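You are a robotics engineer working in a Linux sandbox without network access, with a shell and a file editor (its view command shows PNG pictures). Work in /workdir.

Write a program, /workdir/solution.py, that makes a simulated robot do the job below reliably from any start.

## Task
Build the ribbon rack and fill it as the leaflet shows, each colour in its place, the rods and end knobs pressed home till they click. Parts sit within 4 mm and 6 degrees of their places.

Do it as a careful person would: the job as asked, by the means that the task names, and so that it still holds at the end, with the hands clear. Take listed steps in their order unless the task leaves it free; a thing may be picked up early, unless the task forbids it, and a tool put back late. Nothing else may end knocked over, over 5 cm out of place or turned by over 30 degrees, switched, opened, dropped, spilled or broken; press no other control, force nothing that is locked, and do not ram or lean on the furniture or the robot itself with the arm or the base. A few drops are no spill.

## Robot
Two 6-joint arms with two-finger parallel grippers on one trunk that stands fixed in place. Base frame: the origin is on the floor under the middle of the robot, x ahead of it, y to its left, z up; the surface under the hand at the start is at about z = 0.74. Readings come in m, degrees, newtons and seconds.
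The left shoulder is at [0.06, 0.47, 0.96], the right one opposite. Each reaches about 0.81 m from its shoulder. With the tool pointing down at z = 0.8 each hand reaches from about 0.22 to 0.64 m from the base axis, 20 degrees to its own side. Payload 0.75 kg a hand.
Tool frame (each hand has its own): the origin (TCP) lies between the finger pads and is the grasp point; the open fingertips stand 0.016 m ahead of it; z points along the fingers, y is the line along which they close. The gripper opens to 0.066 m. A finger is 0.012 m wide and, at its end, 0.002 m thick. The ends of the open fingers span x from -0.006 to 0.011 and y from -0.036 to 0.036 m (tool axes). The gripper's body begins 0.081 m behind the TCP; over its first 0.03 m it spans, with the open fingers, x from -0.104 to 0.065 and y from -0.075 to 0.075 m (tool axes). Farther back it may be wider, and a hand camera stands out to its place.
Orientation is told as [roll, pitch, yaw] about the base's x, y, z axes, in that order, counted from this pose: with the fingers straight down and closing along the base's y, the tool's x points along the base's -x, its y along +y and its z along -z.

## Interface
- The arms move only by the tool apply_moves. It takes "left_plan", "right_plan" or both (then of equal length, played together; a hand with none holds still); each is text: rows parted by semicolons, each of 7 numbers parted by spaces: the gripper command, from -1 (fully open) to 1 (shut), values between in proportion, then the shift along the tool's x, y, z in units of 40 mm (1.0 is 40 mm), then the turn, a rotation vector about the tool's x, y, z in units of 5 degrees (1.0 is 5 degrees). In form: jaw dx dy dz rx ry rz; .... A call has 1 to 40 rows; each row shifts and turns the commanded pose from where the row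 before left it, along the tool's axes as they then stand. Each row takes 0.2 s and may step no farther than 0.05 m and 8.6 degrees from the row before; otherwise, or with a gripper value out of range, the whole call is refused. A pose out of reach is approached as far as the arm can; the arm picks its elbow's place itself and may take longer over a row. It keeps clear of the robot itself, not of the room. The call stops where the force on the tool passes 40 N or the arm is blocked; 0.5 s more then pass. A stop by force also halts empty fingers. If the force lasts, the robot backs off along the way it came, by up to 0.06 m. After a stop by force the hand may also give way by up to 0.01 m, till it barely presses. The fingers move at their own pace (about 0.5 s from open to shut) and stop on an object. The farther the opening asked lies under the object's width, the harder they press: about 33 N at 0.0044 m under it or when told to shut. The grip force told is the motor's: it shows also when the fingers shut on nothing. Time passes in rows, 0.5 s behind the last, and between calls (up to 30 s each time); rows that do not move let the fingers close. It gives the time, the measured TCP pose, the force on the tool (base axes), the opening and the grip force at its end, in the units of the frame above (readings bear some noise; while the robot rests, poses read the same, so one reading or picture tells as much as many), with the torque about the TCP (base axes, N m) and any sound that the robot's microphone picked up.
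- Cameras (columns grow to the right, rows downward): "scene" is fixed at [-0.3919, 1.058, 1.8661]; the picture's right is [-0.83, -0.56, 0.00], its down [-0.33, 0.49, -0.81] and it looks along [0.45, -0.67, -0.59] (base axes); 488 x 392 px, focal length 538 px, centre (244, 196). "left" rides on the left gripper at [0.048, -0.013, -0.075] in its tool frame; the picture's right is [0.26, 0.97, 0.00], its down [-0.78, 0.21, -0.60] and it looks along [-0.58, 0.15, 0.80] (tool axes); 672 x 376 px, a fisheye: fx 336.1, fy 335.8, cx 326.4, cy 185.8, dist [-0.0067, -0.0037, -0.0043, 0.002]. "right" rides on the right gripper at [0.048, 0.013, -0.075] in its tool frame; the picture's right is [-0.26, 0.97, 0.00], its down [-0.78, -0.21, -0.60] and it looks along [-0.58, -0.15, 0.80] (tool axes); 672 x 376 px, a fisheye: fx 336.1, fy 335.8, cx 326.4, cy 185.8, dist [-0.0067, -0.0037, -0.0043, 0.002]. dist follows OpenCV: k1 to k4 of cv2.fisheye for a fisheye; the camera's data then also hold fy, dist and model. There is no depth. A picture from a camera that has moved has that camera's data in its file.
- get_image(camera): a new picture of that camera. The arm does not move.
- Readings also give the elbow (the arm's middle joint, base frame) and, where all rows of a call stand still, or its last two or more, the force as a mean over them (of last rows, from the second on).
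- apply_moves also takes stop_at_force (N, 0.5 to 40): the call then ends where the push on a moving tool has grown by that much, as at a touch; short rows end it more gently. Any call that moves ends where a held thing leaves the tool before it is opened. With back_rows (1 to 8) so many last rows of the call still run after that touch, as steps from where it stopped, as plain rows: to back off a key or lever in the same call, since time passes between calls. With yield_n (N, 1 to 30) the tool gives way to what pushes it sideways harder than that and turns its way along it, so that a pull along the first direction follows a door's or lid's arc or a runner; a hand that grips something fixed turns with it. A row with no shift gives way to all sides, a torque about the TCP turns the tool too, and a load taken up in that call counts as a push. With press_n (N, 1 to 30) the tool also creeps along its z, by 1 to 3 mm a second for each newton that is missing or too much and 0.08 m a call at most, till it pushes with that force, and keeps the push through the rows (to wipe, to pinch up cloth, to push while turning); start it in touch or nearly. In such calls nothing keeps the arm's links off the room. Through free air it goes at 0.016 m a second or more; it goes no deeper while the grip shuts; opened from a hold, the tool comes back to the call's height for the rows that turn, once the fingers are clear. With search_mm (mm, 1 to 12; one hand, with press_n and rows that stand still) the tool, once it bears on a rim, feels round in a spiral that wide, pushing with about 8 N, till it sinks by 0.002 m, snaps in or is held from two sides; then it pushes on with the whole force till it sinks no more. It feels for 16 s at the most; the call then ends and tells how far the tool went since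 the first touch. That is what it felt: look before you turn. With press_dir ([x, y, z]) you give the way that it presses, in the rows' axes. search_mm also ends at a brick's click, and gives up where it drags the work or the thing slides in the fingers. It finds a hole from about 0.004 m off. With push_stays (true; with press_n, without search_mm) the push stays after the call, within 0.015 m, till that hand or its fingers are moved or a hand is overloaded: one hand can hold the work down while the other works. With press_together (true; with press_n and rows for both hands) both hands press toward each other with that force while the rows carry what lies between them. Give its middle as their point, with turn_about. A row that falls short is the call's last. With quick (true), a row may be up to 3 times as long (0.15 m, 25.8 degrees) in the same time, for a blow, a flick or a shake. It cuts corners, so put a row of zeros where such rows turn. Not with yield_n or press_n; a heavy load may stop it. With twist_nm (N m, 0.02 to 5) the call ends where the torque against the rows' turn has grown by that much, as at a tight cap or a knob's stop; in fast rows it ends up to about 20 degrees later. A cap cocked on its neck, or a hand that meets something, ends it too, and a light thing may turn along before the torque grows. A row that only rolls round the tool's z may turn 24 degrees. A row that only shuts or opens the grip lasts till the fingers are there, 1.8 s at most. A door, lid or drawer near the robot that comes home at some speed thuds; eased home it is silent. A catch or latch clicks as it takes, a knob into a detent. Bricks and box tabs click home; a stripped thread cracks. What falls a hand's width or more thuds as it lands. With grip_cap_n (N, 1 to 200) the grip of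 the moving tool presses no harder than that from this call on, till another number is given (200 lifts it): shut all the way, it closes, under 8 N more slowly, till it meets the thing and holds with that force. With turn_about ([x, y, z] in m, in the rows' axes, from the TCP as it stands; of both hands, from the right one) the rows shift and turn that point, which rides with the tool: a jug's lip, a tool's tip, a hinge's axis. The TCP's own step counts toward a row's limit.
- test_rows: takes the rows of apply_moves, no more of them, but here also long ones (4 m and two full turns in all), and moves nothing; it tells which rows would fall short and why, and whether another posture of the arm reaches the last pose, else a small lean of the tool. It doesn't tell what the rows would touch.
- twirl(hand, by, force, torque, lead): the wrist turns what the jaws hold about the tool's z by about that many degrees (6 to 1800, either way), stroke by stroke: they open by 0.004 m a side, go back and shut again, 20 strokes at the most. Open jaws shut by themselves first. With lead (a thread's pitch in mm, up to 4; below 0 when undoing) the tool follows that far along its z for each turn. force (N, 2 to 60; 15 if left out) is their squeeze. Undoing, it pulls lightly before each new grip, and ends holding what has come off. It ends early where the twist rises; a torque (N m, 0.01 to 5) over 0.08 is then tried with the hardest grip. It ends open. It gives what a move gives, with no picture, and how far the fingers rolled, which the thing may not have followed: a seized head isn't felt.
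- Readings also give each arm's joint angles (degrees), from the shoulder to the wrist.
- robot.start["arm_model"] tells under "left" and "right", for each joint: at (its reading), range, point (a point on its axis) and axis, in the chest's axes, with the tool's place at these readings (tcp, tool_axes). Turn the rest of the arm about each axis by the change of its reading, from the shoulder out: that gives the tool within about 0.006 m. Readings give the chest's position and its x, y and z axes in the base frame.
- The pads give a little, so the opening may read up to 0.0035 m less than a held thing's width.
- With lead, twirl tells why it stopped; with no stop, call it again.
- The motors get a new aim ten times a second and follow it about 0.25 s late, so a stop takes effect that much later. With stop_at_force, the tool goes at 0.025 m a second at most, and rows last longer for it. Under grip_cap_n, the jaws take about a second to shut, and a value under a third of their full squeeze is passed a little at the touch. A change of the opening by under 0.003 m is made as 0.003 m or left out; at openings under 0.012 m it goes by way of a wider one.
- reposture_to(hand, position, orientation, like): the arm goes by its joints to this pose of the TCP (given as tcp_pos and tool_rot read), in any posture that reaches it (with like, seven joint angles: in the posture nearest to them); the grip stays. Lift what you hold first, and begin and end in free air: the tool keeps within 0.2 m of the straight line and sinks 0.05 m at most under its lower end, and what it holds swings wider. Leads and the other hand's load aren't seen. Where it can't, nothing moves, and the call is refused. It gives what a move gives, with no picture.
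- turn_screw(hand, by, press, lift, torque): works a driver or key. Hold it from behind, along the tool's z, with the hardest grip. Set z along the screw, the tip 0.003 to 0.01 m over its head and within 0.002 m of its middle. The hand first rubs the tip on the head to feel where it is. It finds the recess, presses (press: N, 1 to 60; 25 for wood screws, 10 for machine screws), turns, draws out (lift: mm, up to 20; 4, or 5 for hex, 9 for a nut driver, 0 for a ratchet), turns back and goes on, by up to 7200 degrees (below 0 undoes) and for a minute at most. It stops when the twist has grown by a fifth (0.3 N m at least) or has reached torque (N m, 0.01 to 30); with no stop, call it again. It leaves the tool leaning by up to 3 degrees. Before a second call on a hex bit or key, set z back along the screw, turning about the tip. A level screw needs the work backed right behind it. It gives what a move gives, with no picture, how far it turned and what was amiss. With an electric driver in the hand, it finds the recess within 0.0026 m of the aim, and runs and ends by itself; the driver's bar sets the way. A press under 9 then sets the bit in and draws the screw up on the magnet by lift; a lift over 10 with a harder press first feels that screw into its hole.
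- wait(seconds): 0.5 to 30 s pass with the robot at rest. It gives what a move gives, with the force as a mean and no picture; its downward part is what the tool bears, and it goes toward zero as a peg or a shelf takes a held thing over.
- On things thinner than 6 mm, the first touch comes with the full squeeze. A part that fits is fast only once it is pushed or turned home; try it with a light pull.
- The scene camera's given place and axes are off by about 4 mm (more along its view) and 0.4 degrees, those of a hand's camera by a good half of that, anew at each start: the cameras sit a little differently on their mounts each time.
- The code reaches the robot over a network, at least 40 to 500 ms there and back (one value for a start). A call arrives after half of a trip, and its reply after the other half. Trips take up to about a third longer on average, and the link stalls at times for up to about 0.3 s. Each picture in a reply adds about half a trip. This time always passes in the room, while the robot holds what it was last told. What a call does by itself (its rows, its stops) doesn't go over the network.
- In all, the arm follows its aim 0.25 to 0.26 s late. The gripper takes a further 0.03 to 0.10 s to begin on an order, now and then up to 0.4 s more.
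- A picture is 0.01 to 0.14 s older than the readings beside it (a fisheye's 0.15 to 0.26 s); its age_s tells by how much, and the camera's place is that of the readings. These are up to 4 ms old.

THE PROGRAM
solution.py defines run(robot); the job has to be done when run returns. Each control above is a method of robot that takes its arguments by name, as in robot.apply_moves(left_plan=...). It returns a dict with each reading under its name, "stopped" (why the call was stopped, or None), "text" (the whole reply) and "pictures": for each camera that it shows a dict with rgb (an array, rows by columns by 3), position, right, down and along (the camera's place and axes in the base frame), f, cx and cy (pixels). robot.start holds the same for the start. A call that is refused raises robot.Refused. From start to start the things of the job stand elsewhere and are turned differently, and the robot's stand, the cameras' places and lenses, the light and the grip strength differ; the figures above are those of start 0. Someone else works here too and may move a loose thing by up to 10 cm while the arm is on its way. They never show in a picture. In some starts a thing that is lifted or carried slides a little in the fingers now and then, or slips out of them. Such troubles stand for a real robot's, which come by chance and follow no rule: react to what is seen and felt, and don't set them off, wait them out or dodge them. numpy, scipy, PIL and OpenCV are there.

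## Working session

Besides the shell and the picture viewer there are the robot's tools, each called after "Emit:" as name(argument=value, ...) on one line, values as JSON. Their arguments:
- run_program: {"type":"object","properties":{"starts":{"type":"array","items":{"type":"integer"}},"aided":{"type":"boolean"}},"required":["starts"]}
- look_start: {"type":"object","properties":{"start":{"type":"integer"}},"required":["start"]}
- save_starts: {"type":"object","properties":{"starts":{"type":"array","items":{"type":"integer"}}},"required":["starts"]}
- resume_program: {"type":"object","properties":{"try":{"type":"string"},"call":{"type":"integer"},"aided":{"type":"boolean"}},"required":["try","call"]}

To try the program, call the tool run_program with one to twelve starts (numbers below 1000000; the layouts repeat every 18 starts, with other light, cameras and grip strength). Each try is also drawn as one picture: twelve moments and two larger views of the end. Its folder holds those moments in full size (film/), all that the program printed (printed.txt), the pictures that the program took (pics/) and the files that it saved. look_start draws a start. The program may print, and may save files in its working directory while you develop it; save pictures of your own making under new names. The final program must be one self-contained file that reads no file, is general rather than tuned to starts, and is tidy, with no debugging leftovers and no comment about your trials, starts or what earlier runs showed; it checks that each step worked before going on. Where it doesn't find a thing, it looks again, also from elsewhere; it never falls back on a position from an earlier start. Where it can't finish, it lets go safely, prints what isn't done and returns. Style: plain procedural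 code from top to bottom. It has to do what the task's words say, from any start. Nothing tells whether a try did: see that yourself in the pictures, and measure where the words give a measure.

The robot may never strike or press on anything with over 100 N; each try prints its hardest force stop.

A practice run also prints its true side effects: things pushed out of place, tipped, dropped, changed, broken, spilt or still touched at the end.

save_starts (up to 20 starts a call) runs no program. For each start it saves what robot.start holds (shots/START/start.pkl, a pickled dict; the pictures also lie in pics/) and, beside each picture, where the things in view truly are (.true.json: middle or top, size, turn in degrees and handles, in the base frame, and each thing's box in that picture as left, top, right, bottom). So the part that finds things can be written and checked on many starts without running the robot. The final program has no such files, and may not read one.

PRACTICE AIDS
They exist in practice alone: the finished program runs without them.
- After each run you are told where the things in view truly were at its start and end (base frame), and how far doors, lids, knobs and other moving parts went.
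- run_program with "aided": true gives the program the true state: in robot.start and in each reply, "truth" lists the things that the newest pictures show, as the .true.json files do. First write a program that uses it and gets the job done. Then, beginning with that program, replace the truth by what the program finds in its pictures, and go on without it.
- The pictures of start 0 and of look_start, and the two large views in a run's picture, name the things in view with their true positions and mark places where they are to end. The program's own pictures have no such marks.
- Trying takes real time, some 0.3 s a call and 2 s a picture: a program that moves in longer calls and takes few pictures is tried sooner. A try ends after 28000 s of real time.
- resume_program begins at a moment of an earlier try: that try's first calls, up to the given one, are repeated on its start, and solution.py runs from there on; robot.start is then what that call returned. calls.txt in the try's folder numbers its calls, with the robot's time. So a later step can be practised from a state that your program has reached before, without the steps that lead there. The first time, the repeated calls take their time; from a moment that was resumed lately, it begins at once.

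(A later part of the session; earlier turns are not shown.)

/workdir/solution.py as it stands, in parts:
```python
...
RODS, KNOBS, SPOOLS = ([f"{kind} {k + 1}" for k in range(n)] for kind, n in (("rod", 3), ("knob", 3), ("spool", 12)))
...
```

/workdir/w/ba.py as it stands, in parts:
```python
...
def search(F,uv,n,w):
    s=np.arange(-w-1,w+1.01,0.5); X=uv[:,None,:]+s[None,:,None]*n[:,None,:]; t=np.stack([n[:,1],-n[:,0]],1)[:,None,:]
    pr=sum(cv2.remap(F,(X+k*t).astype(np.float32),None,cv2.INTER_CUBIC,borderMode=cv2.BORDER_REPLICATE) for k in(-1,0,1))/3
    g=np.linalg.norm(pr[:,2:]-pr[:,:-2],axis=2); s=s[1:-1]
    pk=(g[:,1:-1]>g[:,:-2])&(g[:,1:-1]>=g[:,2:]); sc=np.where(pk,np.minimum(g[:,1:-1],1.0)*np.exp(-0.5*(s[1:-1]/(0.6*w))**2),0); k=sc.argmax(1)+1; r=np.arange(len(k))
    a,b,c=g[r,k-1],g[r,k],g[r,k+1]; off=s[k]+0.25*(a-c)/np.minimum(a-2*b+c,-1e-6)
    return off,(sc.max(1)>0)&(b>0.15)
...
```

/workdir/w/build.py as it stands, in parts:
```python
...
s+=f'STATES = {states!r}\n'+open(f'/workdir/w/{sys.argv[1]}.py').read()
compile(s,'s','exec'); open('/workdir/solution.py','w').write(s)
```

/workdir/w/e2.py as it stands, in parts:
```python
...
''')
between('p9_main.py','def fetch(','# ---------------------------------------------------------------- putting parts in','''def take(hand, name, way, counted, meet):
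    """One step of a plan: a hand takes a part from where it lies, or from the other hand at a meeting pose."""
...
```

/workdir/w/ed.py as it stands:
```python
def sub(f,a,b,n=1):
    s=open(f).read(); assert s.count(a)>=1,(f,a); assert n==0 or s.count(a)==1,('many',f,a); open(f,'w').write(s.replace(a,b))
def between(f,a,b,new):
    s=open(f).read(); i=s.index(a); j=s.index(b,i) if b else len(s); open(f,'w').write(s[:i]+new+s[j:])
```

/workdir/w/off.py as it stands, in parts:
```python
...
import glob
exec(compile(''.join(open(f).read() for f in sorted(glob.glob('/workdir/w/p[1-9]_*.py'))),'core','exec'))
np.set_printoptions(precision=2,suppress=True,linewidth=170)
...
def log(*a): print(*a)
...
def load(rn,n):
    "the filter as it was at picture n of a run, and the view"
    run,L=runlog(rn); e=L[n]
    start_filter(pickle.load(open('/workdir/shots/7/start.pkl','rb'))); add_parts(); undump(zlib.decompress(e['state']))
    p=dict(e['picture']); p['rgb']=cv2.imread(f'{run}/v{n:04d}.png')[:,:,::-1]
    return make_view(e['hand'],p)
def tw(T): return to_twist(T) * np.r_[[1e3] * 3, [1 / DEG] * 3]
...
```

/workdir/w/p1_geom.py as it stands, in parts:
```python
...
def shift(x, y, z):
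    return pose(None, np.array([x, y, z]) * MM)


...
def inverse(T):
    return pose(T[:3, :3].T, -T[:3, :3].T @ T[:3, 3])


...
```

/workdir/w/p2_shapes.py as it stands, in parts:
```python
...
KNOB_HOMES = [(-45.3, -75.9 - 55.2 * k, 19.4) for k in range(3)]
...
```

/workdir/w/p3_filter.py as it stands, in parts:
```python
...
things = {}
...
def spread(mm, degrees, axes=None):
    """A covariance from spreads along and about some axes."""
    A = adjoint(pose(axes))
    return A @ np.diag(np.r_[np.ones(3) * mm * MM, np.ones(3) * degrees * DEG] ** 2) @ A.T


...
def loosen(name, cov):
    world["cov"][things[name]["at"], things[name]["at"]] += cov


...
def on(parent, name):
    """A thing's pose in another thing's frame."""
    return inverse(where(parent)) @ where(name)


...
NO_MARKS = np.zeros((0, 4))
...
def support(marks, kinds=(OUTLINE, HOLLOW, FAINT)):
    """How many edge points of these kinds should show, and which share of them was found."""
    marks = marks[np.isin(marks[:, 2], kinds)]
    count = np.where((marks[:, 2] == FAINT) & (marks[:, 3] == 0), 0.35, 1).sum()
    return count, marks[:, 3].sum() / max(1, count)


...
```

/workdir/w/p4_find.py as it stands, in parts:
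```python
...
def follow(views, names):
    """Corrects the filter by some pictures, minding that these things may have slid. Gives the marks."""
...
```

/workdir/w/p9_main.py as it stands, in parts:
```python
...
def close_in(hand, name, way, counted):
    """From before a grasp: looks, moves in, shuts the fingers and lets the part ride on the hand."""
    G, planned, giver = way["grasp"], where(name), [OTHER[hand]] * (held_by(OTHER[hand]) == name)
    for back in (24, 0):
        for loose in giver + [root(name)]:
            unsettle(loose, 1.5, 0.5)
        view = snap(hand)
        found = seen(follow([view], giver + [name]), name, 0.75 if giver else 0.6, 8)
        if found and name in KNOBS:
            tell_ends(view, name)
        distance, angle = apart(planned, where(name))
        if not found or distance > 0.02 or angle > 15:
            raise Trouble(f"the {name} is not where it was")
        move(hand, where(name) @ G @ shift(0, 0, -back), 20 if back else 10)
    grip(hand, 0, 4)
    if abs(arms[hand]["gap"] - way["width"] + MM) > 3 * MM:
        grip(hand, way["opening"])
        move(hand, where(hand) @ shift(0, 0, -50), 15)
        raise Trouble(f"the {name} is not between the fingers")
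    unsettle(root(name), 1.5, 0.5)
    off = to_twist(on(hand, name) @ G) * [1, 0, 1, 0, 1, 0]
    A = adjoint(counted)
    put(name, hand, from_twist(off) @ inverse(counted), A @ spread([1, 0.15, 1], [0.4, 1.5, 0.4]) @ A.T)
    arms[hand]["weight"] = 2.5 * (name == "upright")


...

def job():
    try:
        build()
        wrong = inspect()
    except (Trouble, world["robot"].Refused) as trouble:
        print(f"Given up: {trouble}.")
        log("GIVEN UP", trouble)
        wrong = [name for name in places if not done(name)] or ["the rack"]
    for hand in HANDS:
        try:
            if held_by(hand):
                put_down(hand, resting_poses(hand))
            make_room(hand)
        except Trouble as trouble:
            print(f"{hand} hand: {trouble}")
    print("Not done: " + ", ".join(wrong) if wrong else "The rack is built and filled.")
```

View /workdir/w/a.png

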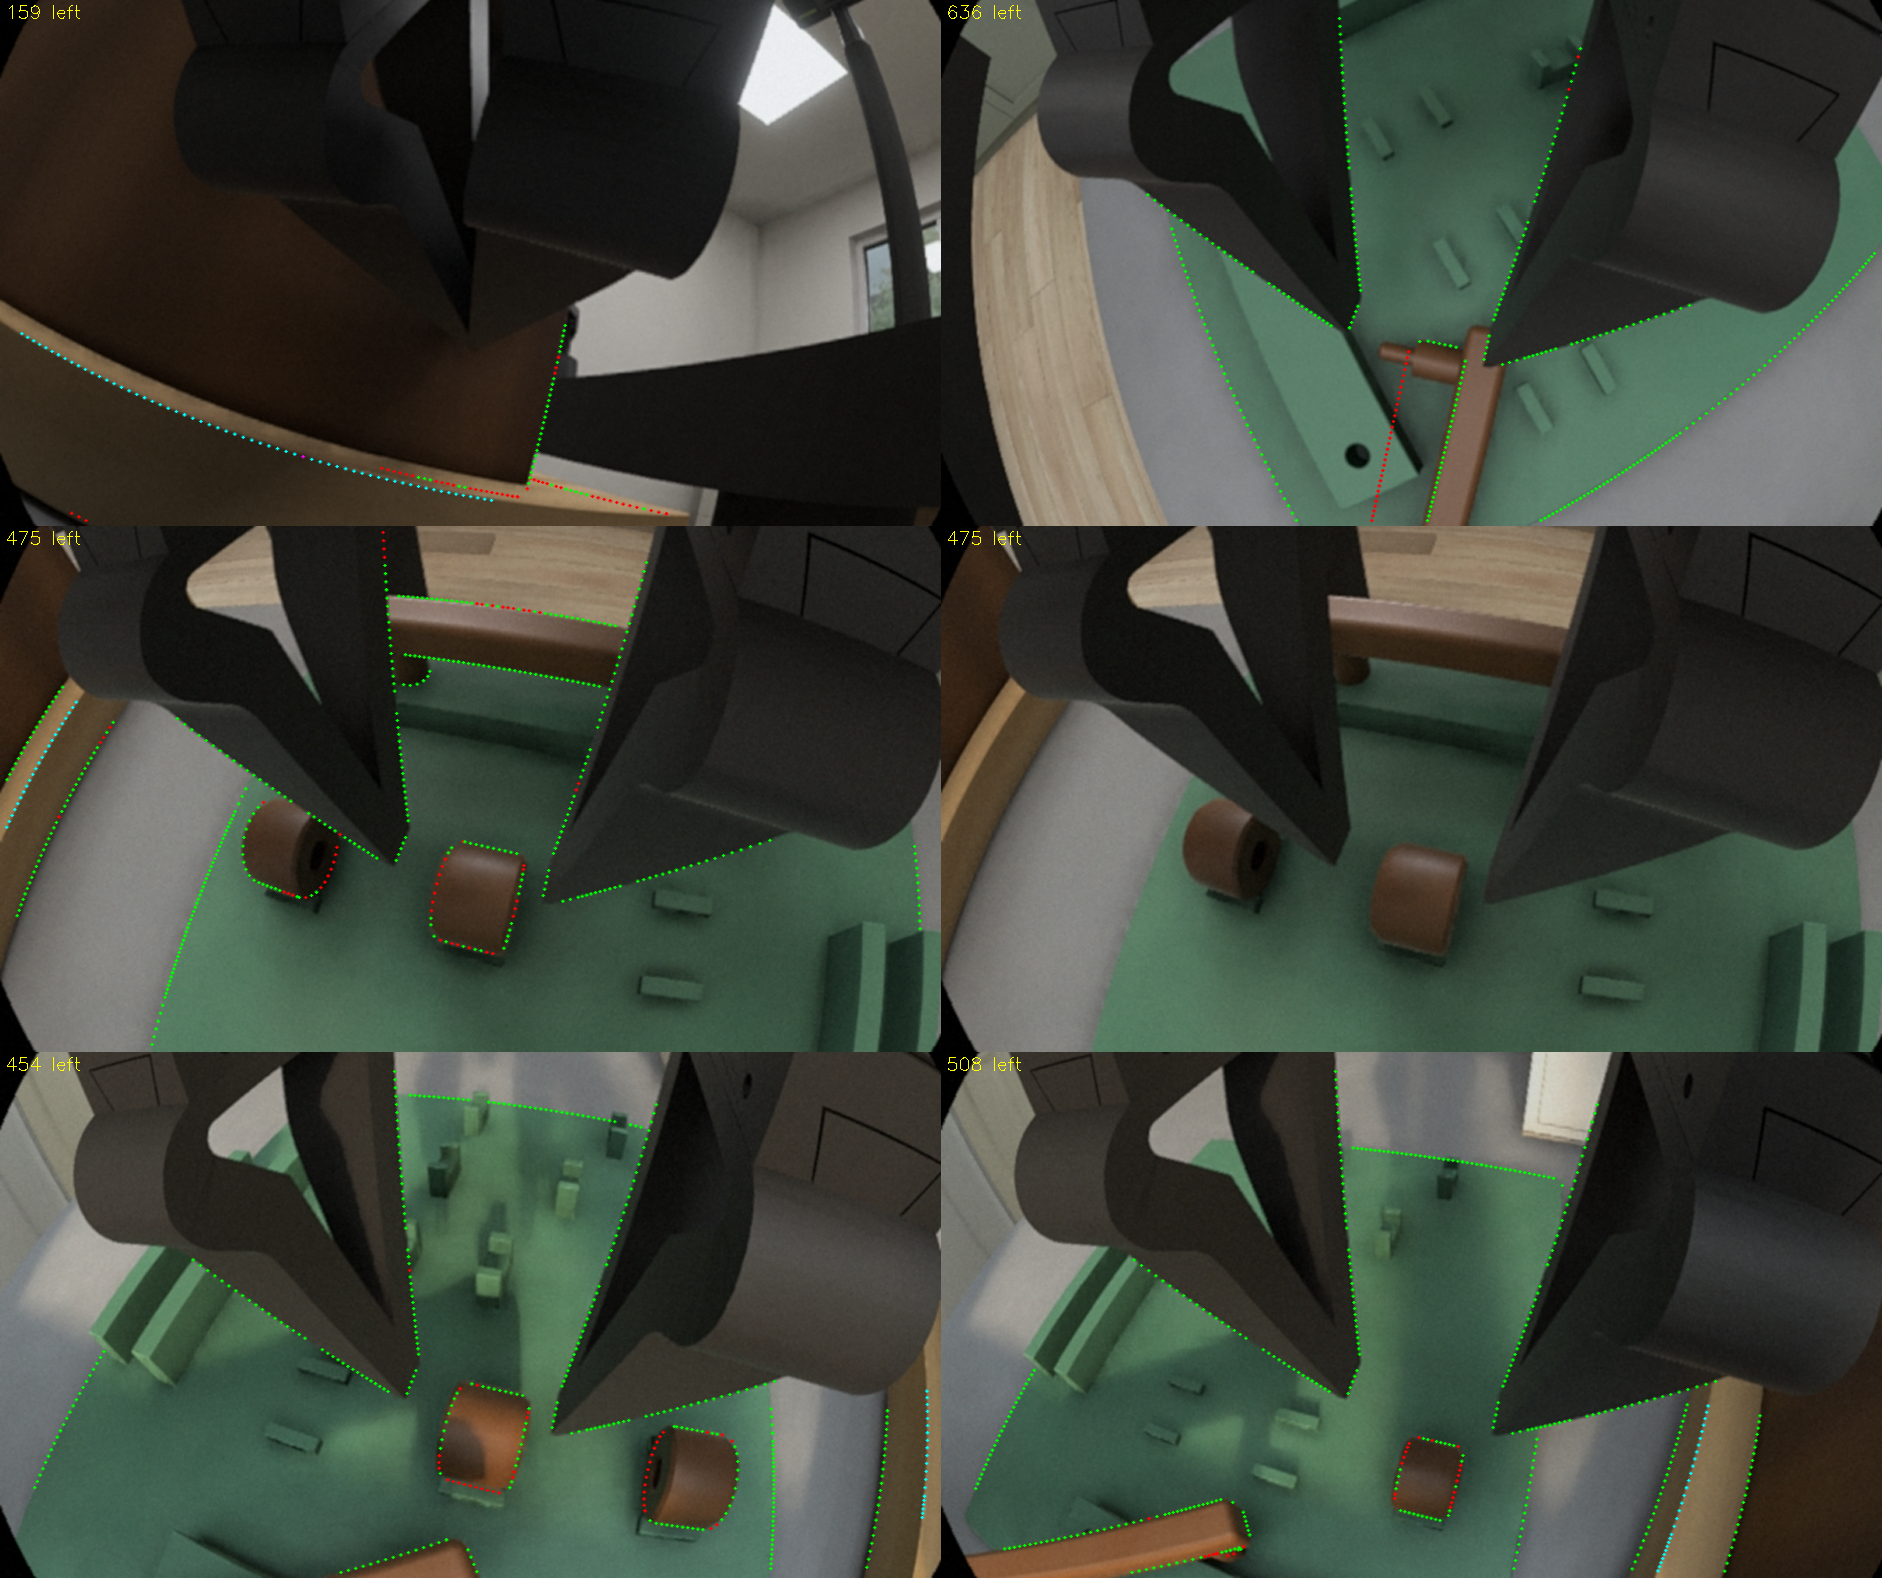

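```bash
cd /workdir/w; cat > t65.py <<'E'
from off import *
import re
for run in sorted(glob.glob('/workdir/runs/041_start*')):
    rn=run.split('/')[-1]; lines=open(run+'/log.txt').read().split('\n'); out=[]
    for i,l in enumerate(lines):
        m=re.match(r'step left (knob \d)',l)
        if m:
            name=m.group(1); calls=[int(re.search(r'#(\d+)',x).group(1)) for x in lines[i:i+6] if ' see ' in x][:2]
            try: v=load(rn,calls[-1])
            except Exception as e: continue
            if things[name]['parent']!='mat': continue
            s0=support(follow([v],[name]).get(name,NO_MARKS))
            v=load(rn,calls[-1]); loosen(name,spread([0.3,1,0],[0,0,4]))
            s1=support(follow([v],[name]).get(name,NO_MARKS))
            t=tw(inverse(shift(*KNOB_HOMES[int(name[-1])-1]))@on('mat',name))
            out.append('%s %.2f>%.2f y%.1f yaw%.1f'%(name[-1],s0[1],s1[1],t[1],t[5]))
    print(rn[-3:],' | '.join(out),flush=True)
E
time python3 t65.py
```

```text
336 1 0.74>0.68 y-0.2 yaw-0.5 | 2 0.66>0.74 y0.0 yaw-1.1 | 3 0.79>0.92 y-0.2 yaw-0.8
337 1 0.72>0.66 y-0.3 yaw-1.9 | 2 0.72>0.68 y0.0 yaw-0.8 | 3 0.66>0.70 y0.3 yaw-1.8
338 1 0.83>0.83 y0.7 yaw0.1 | 2 0.81>0.85 y0.8 yaw0.1 | 3 0.72>0.68 y0.9 yaw-3.6
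339 1 0.77>0.75 y-0.2 yaw-0.7 | 2 0.78>0.80 y-0.4 yaw-0.8 | 3 0.83>0.88 y0.7 yaw1.4
340 1 0.79>0.90 y-0.1 yaw-1.4 | 2 0.79>0.85 y0.4 yaw-1.3 | 3 0.81>0.83 y0.3 yaw-1.5
341 1 0.79>0.81 y0.5 yaw0.8 | 2 0.83>0.81 y0.7 yaw0.7 | 3 0.87>0.85 y0.5 yaw-0.1
342 1 0.68>0.87 y0.3 yaw-2.5 | 2 0.85>0.83 y0.7 yaw-2.5 | 3 0.00>0.02 y0.4 yaw-0.4
343 1 0.79>0.81 y-0.1 yaw-0.1 | 2 0.62>0.72 y-0.3 yaw-1.3 | 2 0.85>0.89 y-0.3 yaw-1.0 | 3 0.79>0.72 y0.6 yaw-1.5
344 1 0.70>0.68 y0.2 yaw0.1 | 2 0.85>0.87 y0.5 yaw1.1 | 3 0.81>0.79 y-0.2 yaw-0.2
345 1 0.87>0.81 y-0.0 yaw0.4 | 2 0.60>0.74 y0.1 yaw-1.3 | 2 0.77>0.74 y0.2 yaw-3.2 | 3 0.61>0.57 y0.3 yaw-0.3 | 3 0.72>0.74 y0.5 yaw0.0
346 1 0.00>0.00 y0.1 yaw-0.0 | 2 0.89>0.85 y-0.1 yaw-0.5 | 3 0.94>0.91 y-0.1 yaw-0.0
347 1 0.87>0.83 y0.2 yaw-0.3 | 2 0.80>0.85 y0.7 yaw1.2 | 3 0.80>0.83 y0.7 yaw0.2
real	0m19.283s
user	0m17.696s
sys	0m1.290s
```

```bash
cd /workdir/w; cat > t66.py <<'E'
from off import *
ims=[]
for rn,n,name in (('041_start343',475,'knob 2'),('041_start345',454,'knob 2'),('041_start345',508,'knob 3')):
    v=load(rn,n); follow([v],[name]); m=v['marks'][name]; sc=9
    c=m[:,:2].mean(0); x0,y0=int(c[0])-45,int(c[1])-50
    im=cv2.resize(np.clip(v['image'][y0:y0+100,x0:x0+90,::-1]*1.5,0,255).astype(np.uint8),None,fx=sc,fy=sc,interpolation=cv2.INTER_CUBIC)
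    for u0,u1,k,g in m: cv2.circle(im,(int((u0-x0+.5)*sc),int((u1-y0+.5)*sc)),2,(0,255,0) if g else (0,0,255),-1)
    ims.append(cv2.rotate(im,cv2.ROTATE_180))
cv2.imwrite('a.png',np.hstack(ims))
E
python3 t66.py; grep -n "def visible_edges" -A62 p3_filter.py
```

```text
326:def visible_edges(view, names):
327-    """The edge points of these things that the picture should show, some 4 pixels apart."""
328-    hand, lens = view["hand"], view["lens"]
329-    camera = inverse(where(hand + " eye"))
330-    found = []
331-    for number, name in enumerate(names):
332-        T = camera @ where(name)
333-        local, along, out, kind, spacing, rounding = facing_edges(things[name]["shape"], inverse(T)[:3, 3])
334-        points, out = apply(T, local), out @ T[:3, :3].T
335-        pixels, runs = project(lens, points), pixel_step(lens, points, along @ T[:3, :3].T)
336-        speed = np.linalg.norm(runs, axis=1) + 1e-9
337-        normals = runs[:, ::-1] * [-1, 1] / speed[:, None]
338-        normals *= np.sign((pixel_step(lens, points, out) * normals).sum(1))[:, None]
339-        keep = in_frame(view, pixels) & (points[:, 2] > 0) & (spacing * speed > 3)
340-        keep &= name.startswith(hand) | (sample(view["fingers"], pixels) < 0.5)
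341-        distances = np.linalg.norm(points, axis=1)
342-        corners = points * (1 - 4 * MM * (kind == HOLLOW) / distances)[:, None] + out * 0.42 * rounding[:, None]
343-        beyond = (corners + out * 0.008 * distances[:, None]) * 3
344-        found.append(np.column_stack([local, corners, beyond, pixels, normals, kind, np.full(len(kind), number)])[keep])
345-    found = np.vstack(found)
346-    solid = [name for name, thing in things.items() if thing["shape"] and not lost(name) and name != hand]
347-    fingers = [name for name in solid if name.startswith(hand)]
348-    colours = np.array([things[name]["shape"]["colour"] for name in names])[found[:, 14].astype(int)]
349-    for colour in ("walnut", "beech"):
350-        rows = np.flatnonzero((colours == colour) & (found[:, 13] == OUTLINE))
351-        alike = [name for name in solid if things[name]["shape"]["colour"] == colour]
352-        found[rows[hidden(hand, found[rows, 6:9], alike)], 13] = FAINT
353-    covered = hidden(hand, found[:, 3:6], set(solid) - set(fingers))
354-    found = found[~covered & ~(hidden(hand, found[:, 3:6], fingers) & (colours != "finger"))]
355-    return {"local": found[:, :3], "pixels": found[:, 9:11], "normals": found[:, 11:13], "kind": found[:, 13],
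356-            "thing": found[:, 14].astype(int)}
357-
358-
359-def paint(view, names, grow):
360-    """A mask of where these things lie in the picture, grown by some pixels."""
361-    mask = np.zeros(view["image"].shape[:2], np.uint8)
362-    camera = inverse(where(view["hand"] + " eye"))
363-    for name in names:
364-        for solid in things[name]["shape"]["solids"]:
365-            corners = apply(camera @ where(name), solid["corners"])
366-            corners = corners[corners[:, 2] > 0.002]
367-            if len(corners) > 2:
368-                rim = corners[cv2.convexHull((corners[:, :2] / corners[:, 2:]).astype(np.float32), returnPoints=False)[:, 0]]
369-                steps = np.linspace(0, 1, 6, endpoint=False)[:, None]
370-                rim = (rim[:, None] * (1 - steps) + np.roll(rim, -1, 0)[:, None] * steps).reshape(-1, 3)
371-                cv2.fillPoly(mask, [project(view["lens"], rim).round().astype(np.int32)], 1)
372-    return cv2.dilate(mask, cv2.getStructuringElement(cv2.MORPH_ELLIPSE, (2 * grow + 1,) * 2)).astype(np.float32)
373-
374-
375-def edge_candidates(view, edges, names, widths):
376-    """Across each edge point, the three likeliest edges of the picture: offsets and scores."""
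377-    reach = np.ceil(widths.max()) + 3
378-    steps = np.arange(-reach, reach + 0.1, 0.5)
379-    normals = edges["normals"][:, None]
380-    line = edges["pixels"][:, None] + steps[:, None] * normals
381-    rgb = sum(sample(view["image"], line + side * normals[..., ::-1] * [-1, 1]) for side in (-1, 0, 1)) / 3
382-    slope = np.linalg.norm(rgb[:, 2:] - rgb[:, :-2], axis=2)[:, 2:-2]
383-    before, peak, after = slope[:, :-2], slope[:, 1:-1], slope[:, 2:]
384-    inner, outer = rgb[:, :-8], rgb[:, 8:]
385-    offsets = steps[4:-4] + np.clip(0.25 * (before - after) / np.minimum(before - 2 * peak + after, -1e-6), -0.25, 0.25)
386-    contrast = np.linalg.norm(inner - outer, axis=2) / (inner.mean(2) + outer.mean(2) + 50)
387-    score = np.clip(contrast / 0.12, 0, 1) * np.clip(peak / 5, 0, 1) * (0.8 + 0.2 * peak / (peak.max(1, keepdims=True) + 1e-6))
388-    tints = [tint(side) - view["white"] for side in (inner, outer)]
```

View /workdir/w/a.png

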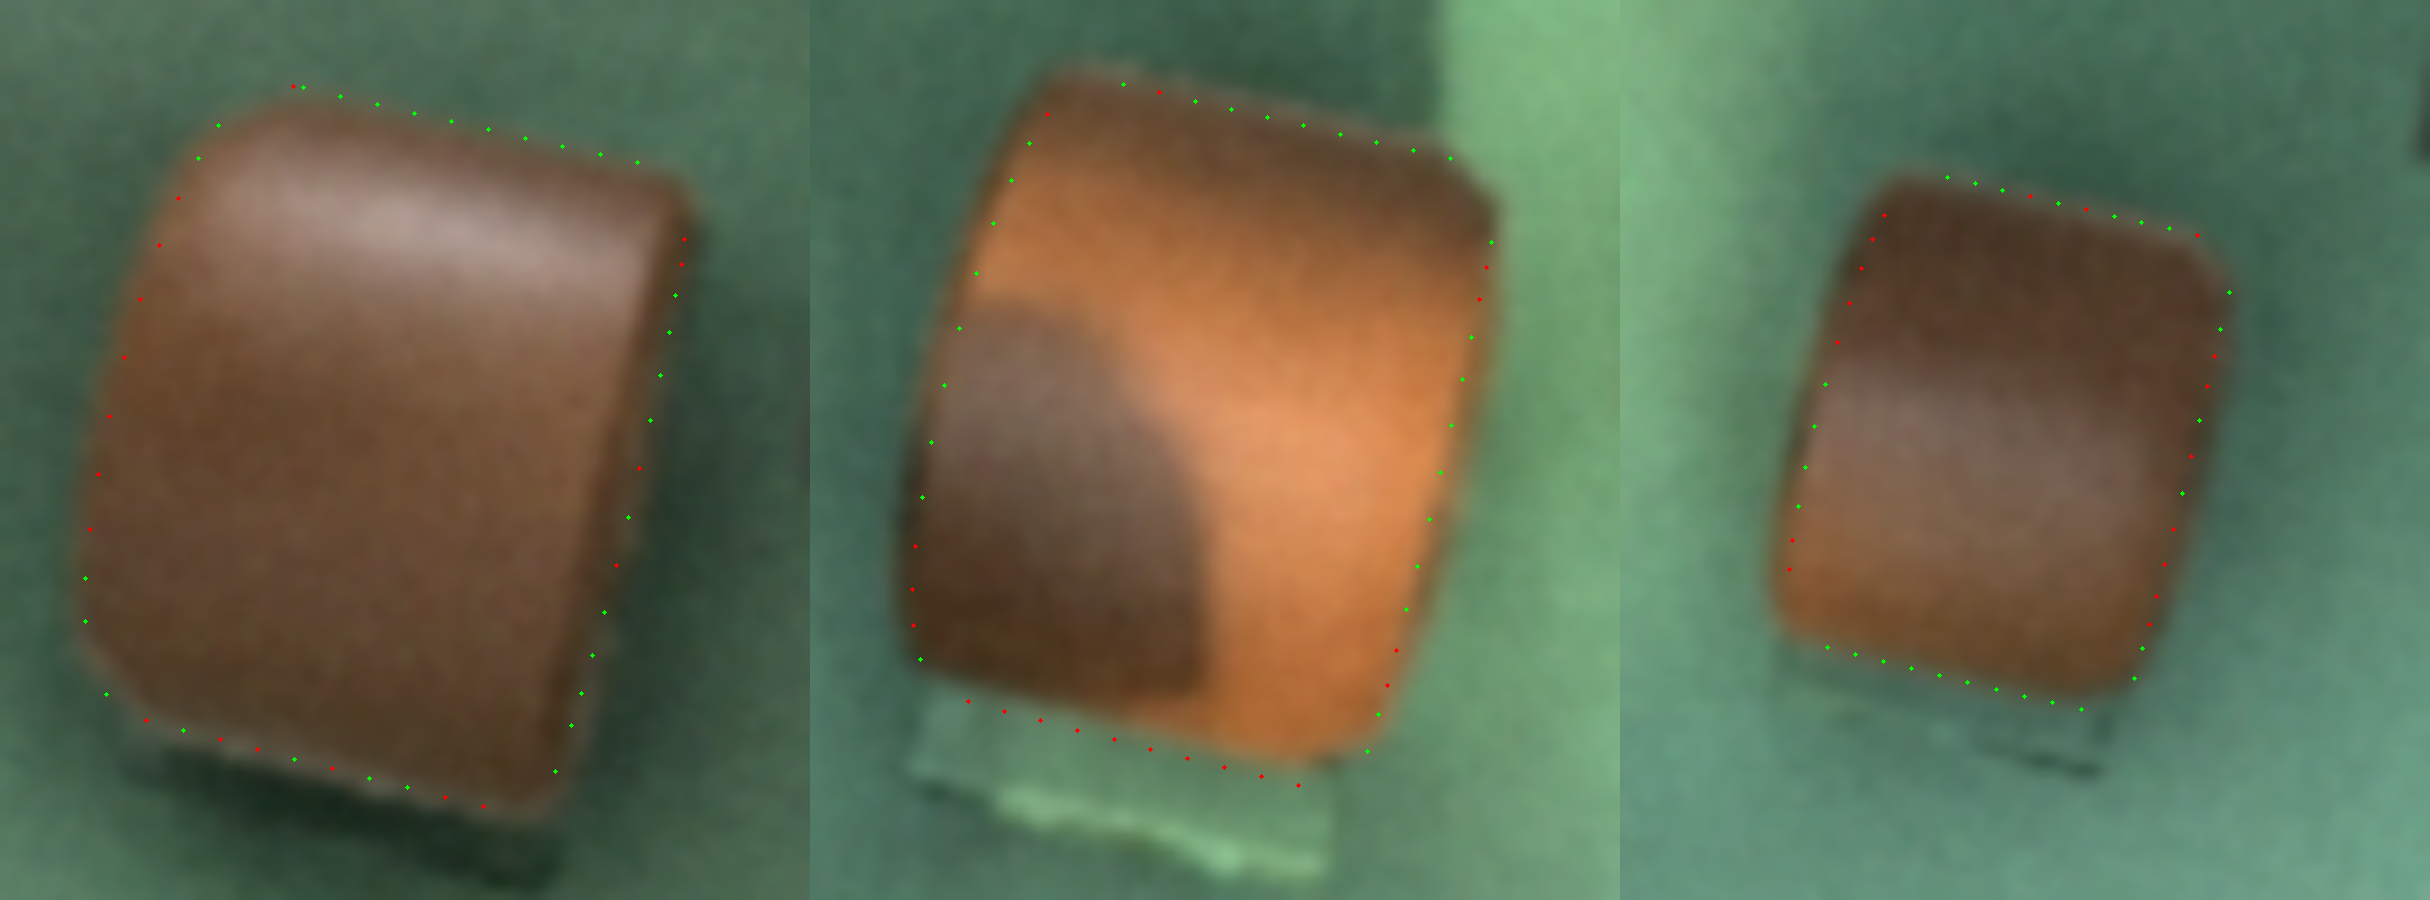

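```bash
cd /workdir/w; cat > /tmp/e.py <<'E'
from ed import *
sub('p9_main.py','0.75 if giver else 0.6, 8)','0.75 if giver else 0.5 if name in KNOBS else 0.6, 8)')
E
PYTHONPATH=. python3 /tmp/e.py; cat > final.py <<'E'
"""final.py [OUT]: the program without the dev lines"""
import sys,glob,re,ast,collections
s=''.join(open(f).read() for f in sorted(glob.glob('/workdir/w/p[1-9]_*.py')))
s=re.sub(r'(?m)^ +(log|mark)\(.*\n','',s).replace('    job()\n\n\ndef job():\n','')
tree=ast.parse(s); used=collections.Counter(n.id for n in ast.walk(tree) if isinstance(n,ast.Name) and isinstance(n.ctx,ast.Load))
top=[]
for n in tree.body:
    if isinstance(n,(ast.FunctionDef,ast.ClassDef)): top.append(n.name)
    elif isinstance(n,ast.Assign): top+=[x.id for t in n.targets for x in ast.walk(t) if isinstance(x,ast.Name)]
    elif isinstance(n,(ast.Import,ast.ImportFrom)): top+=[a.asname or a.name for a in n.names]
print('unused:',[t for t in top if not used[t]],'twice:',[t for t,c in collections.Counter(top).items() if c>1])
import builtins
for f in [n for n in tree.body if isinstance(n,ast.FunctionDef)]:
    loads={n.id for n in ast.walk(f) if isinstance(n,ast.Name) and isinstance(n.ctx,ast.Load)}
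    stores={n.id for n in ast.walk(f) if isinstance(n,ast.Name) and isinstance(n.ctx,ast.Store)}|{n.arg for n in ast.walk(f) if isinstance(n,ast.arg)}
    stores|={n.name for n in ast.walk(f) if isinstance(n,(ast.ExceptHandler,ast.FunctionDef)) and n is not f and n.name}
    if stores-loads-{'_'}: print(f.name,'unused',stores-loads-{'_'})
    if loads-stores-set(top)-set(dir(builtins)): print(f.name,'UNDEFINED',loads-stores-set(top)-set(dir(builtins)))
    if stores&set(top): print(f.name,'shadows',stores&set(top))
print(s.count('\n'),'lines; longest',max(map(len,s.split('\n'))),'over 130:',sum(len(l)>130 for l in s.split('\n')))
open(sys.argv[1] if sys.argv[1:] else '/workdir/solution.py','w').write(s)
E
python3 final.py /tmp/final.py; sed -n 1,58p p1_geom.py
```

```text
unused: ['swing'] twice: []
joints_for shadows {'lift'}
finger_shape shadows {'line'}
crosses shadows {'root', 'skin'}
edge_candidates shadows {'line'}
scan shadows {'evidence'}
restore_filter shadows {'lost'}
rows_for shadows {'run'}
listen shadows {'line'}
meeting shadows {'level'}
2441 lines; longest 134 over 130: 2
"""Builds the ribbon rack with two arms and their hand cameras.

Every part has a shape model. Its edges are fitted to the hand pictures, and one Kalman filter keeps the
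poses of the parts together with the errors of the arms' readings. All moves aim at the filter's poses.
Lengths are in metres (in mm where a table says so), angles in degrees. Poses are 4 x 4 matrices.
"""
import cv2
import numpy as np
from scipy.linalg import block_diag
from scipy.optimize import linear_sum_assignment
from scipy.spatial import ConvexHull

MM = 0.001
DEG = np.pi / 180
X, Y, Z = np.eye(3)
HANDS = ("left", "right")
OTHER = {"left": "right", "right": "left"}
TABLE = 0.74


# ---------------------------------------------------------------- poses

def unit(v):
    return np.asarray(v, float) / (np.linalg.norm(v) + 1e-12)


def skew(v):
    return np.array([[0, -v[2], v[1]], [v[2], 0, -v[0]], [-v[1], v[0], 0]])


def rotation(vector):
    return cv2.Rodrigues(np.array(vector, float))[0]


def turn(axis, degrees):
    return rotation(unit(axis) * degrees * DEG)


def rotation_vector(R):
    sine = np.array([R[2, 1] - R[1, 2], R[0, 2] - R[2, 0], R[1, 0] - R[0, 1]]) / 2
    angle = np.arctan2(np.linalg.norm(sine), (np.trace(R) - 1) / 2)
    return unit(sine) * angle if angle < 3 else cv2.Rodrigues(np.array(R, float))[0].ravel()


def swing(a, b):
    """The least rotation that takes direction a to direction b."""
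    axis = np.cross(a, b)
    return rotation(unit(axis) * np.arctan2(np.linalg.norm(axis), np.dot(a, b)))


def pose(R=None, p=(0, 0, 0)):
    T = np.eye(4)
    T[:3, 3] = p
    if R is not None:
        T[:3, :3] = R
    return T
```

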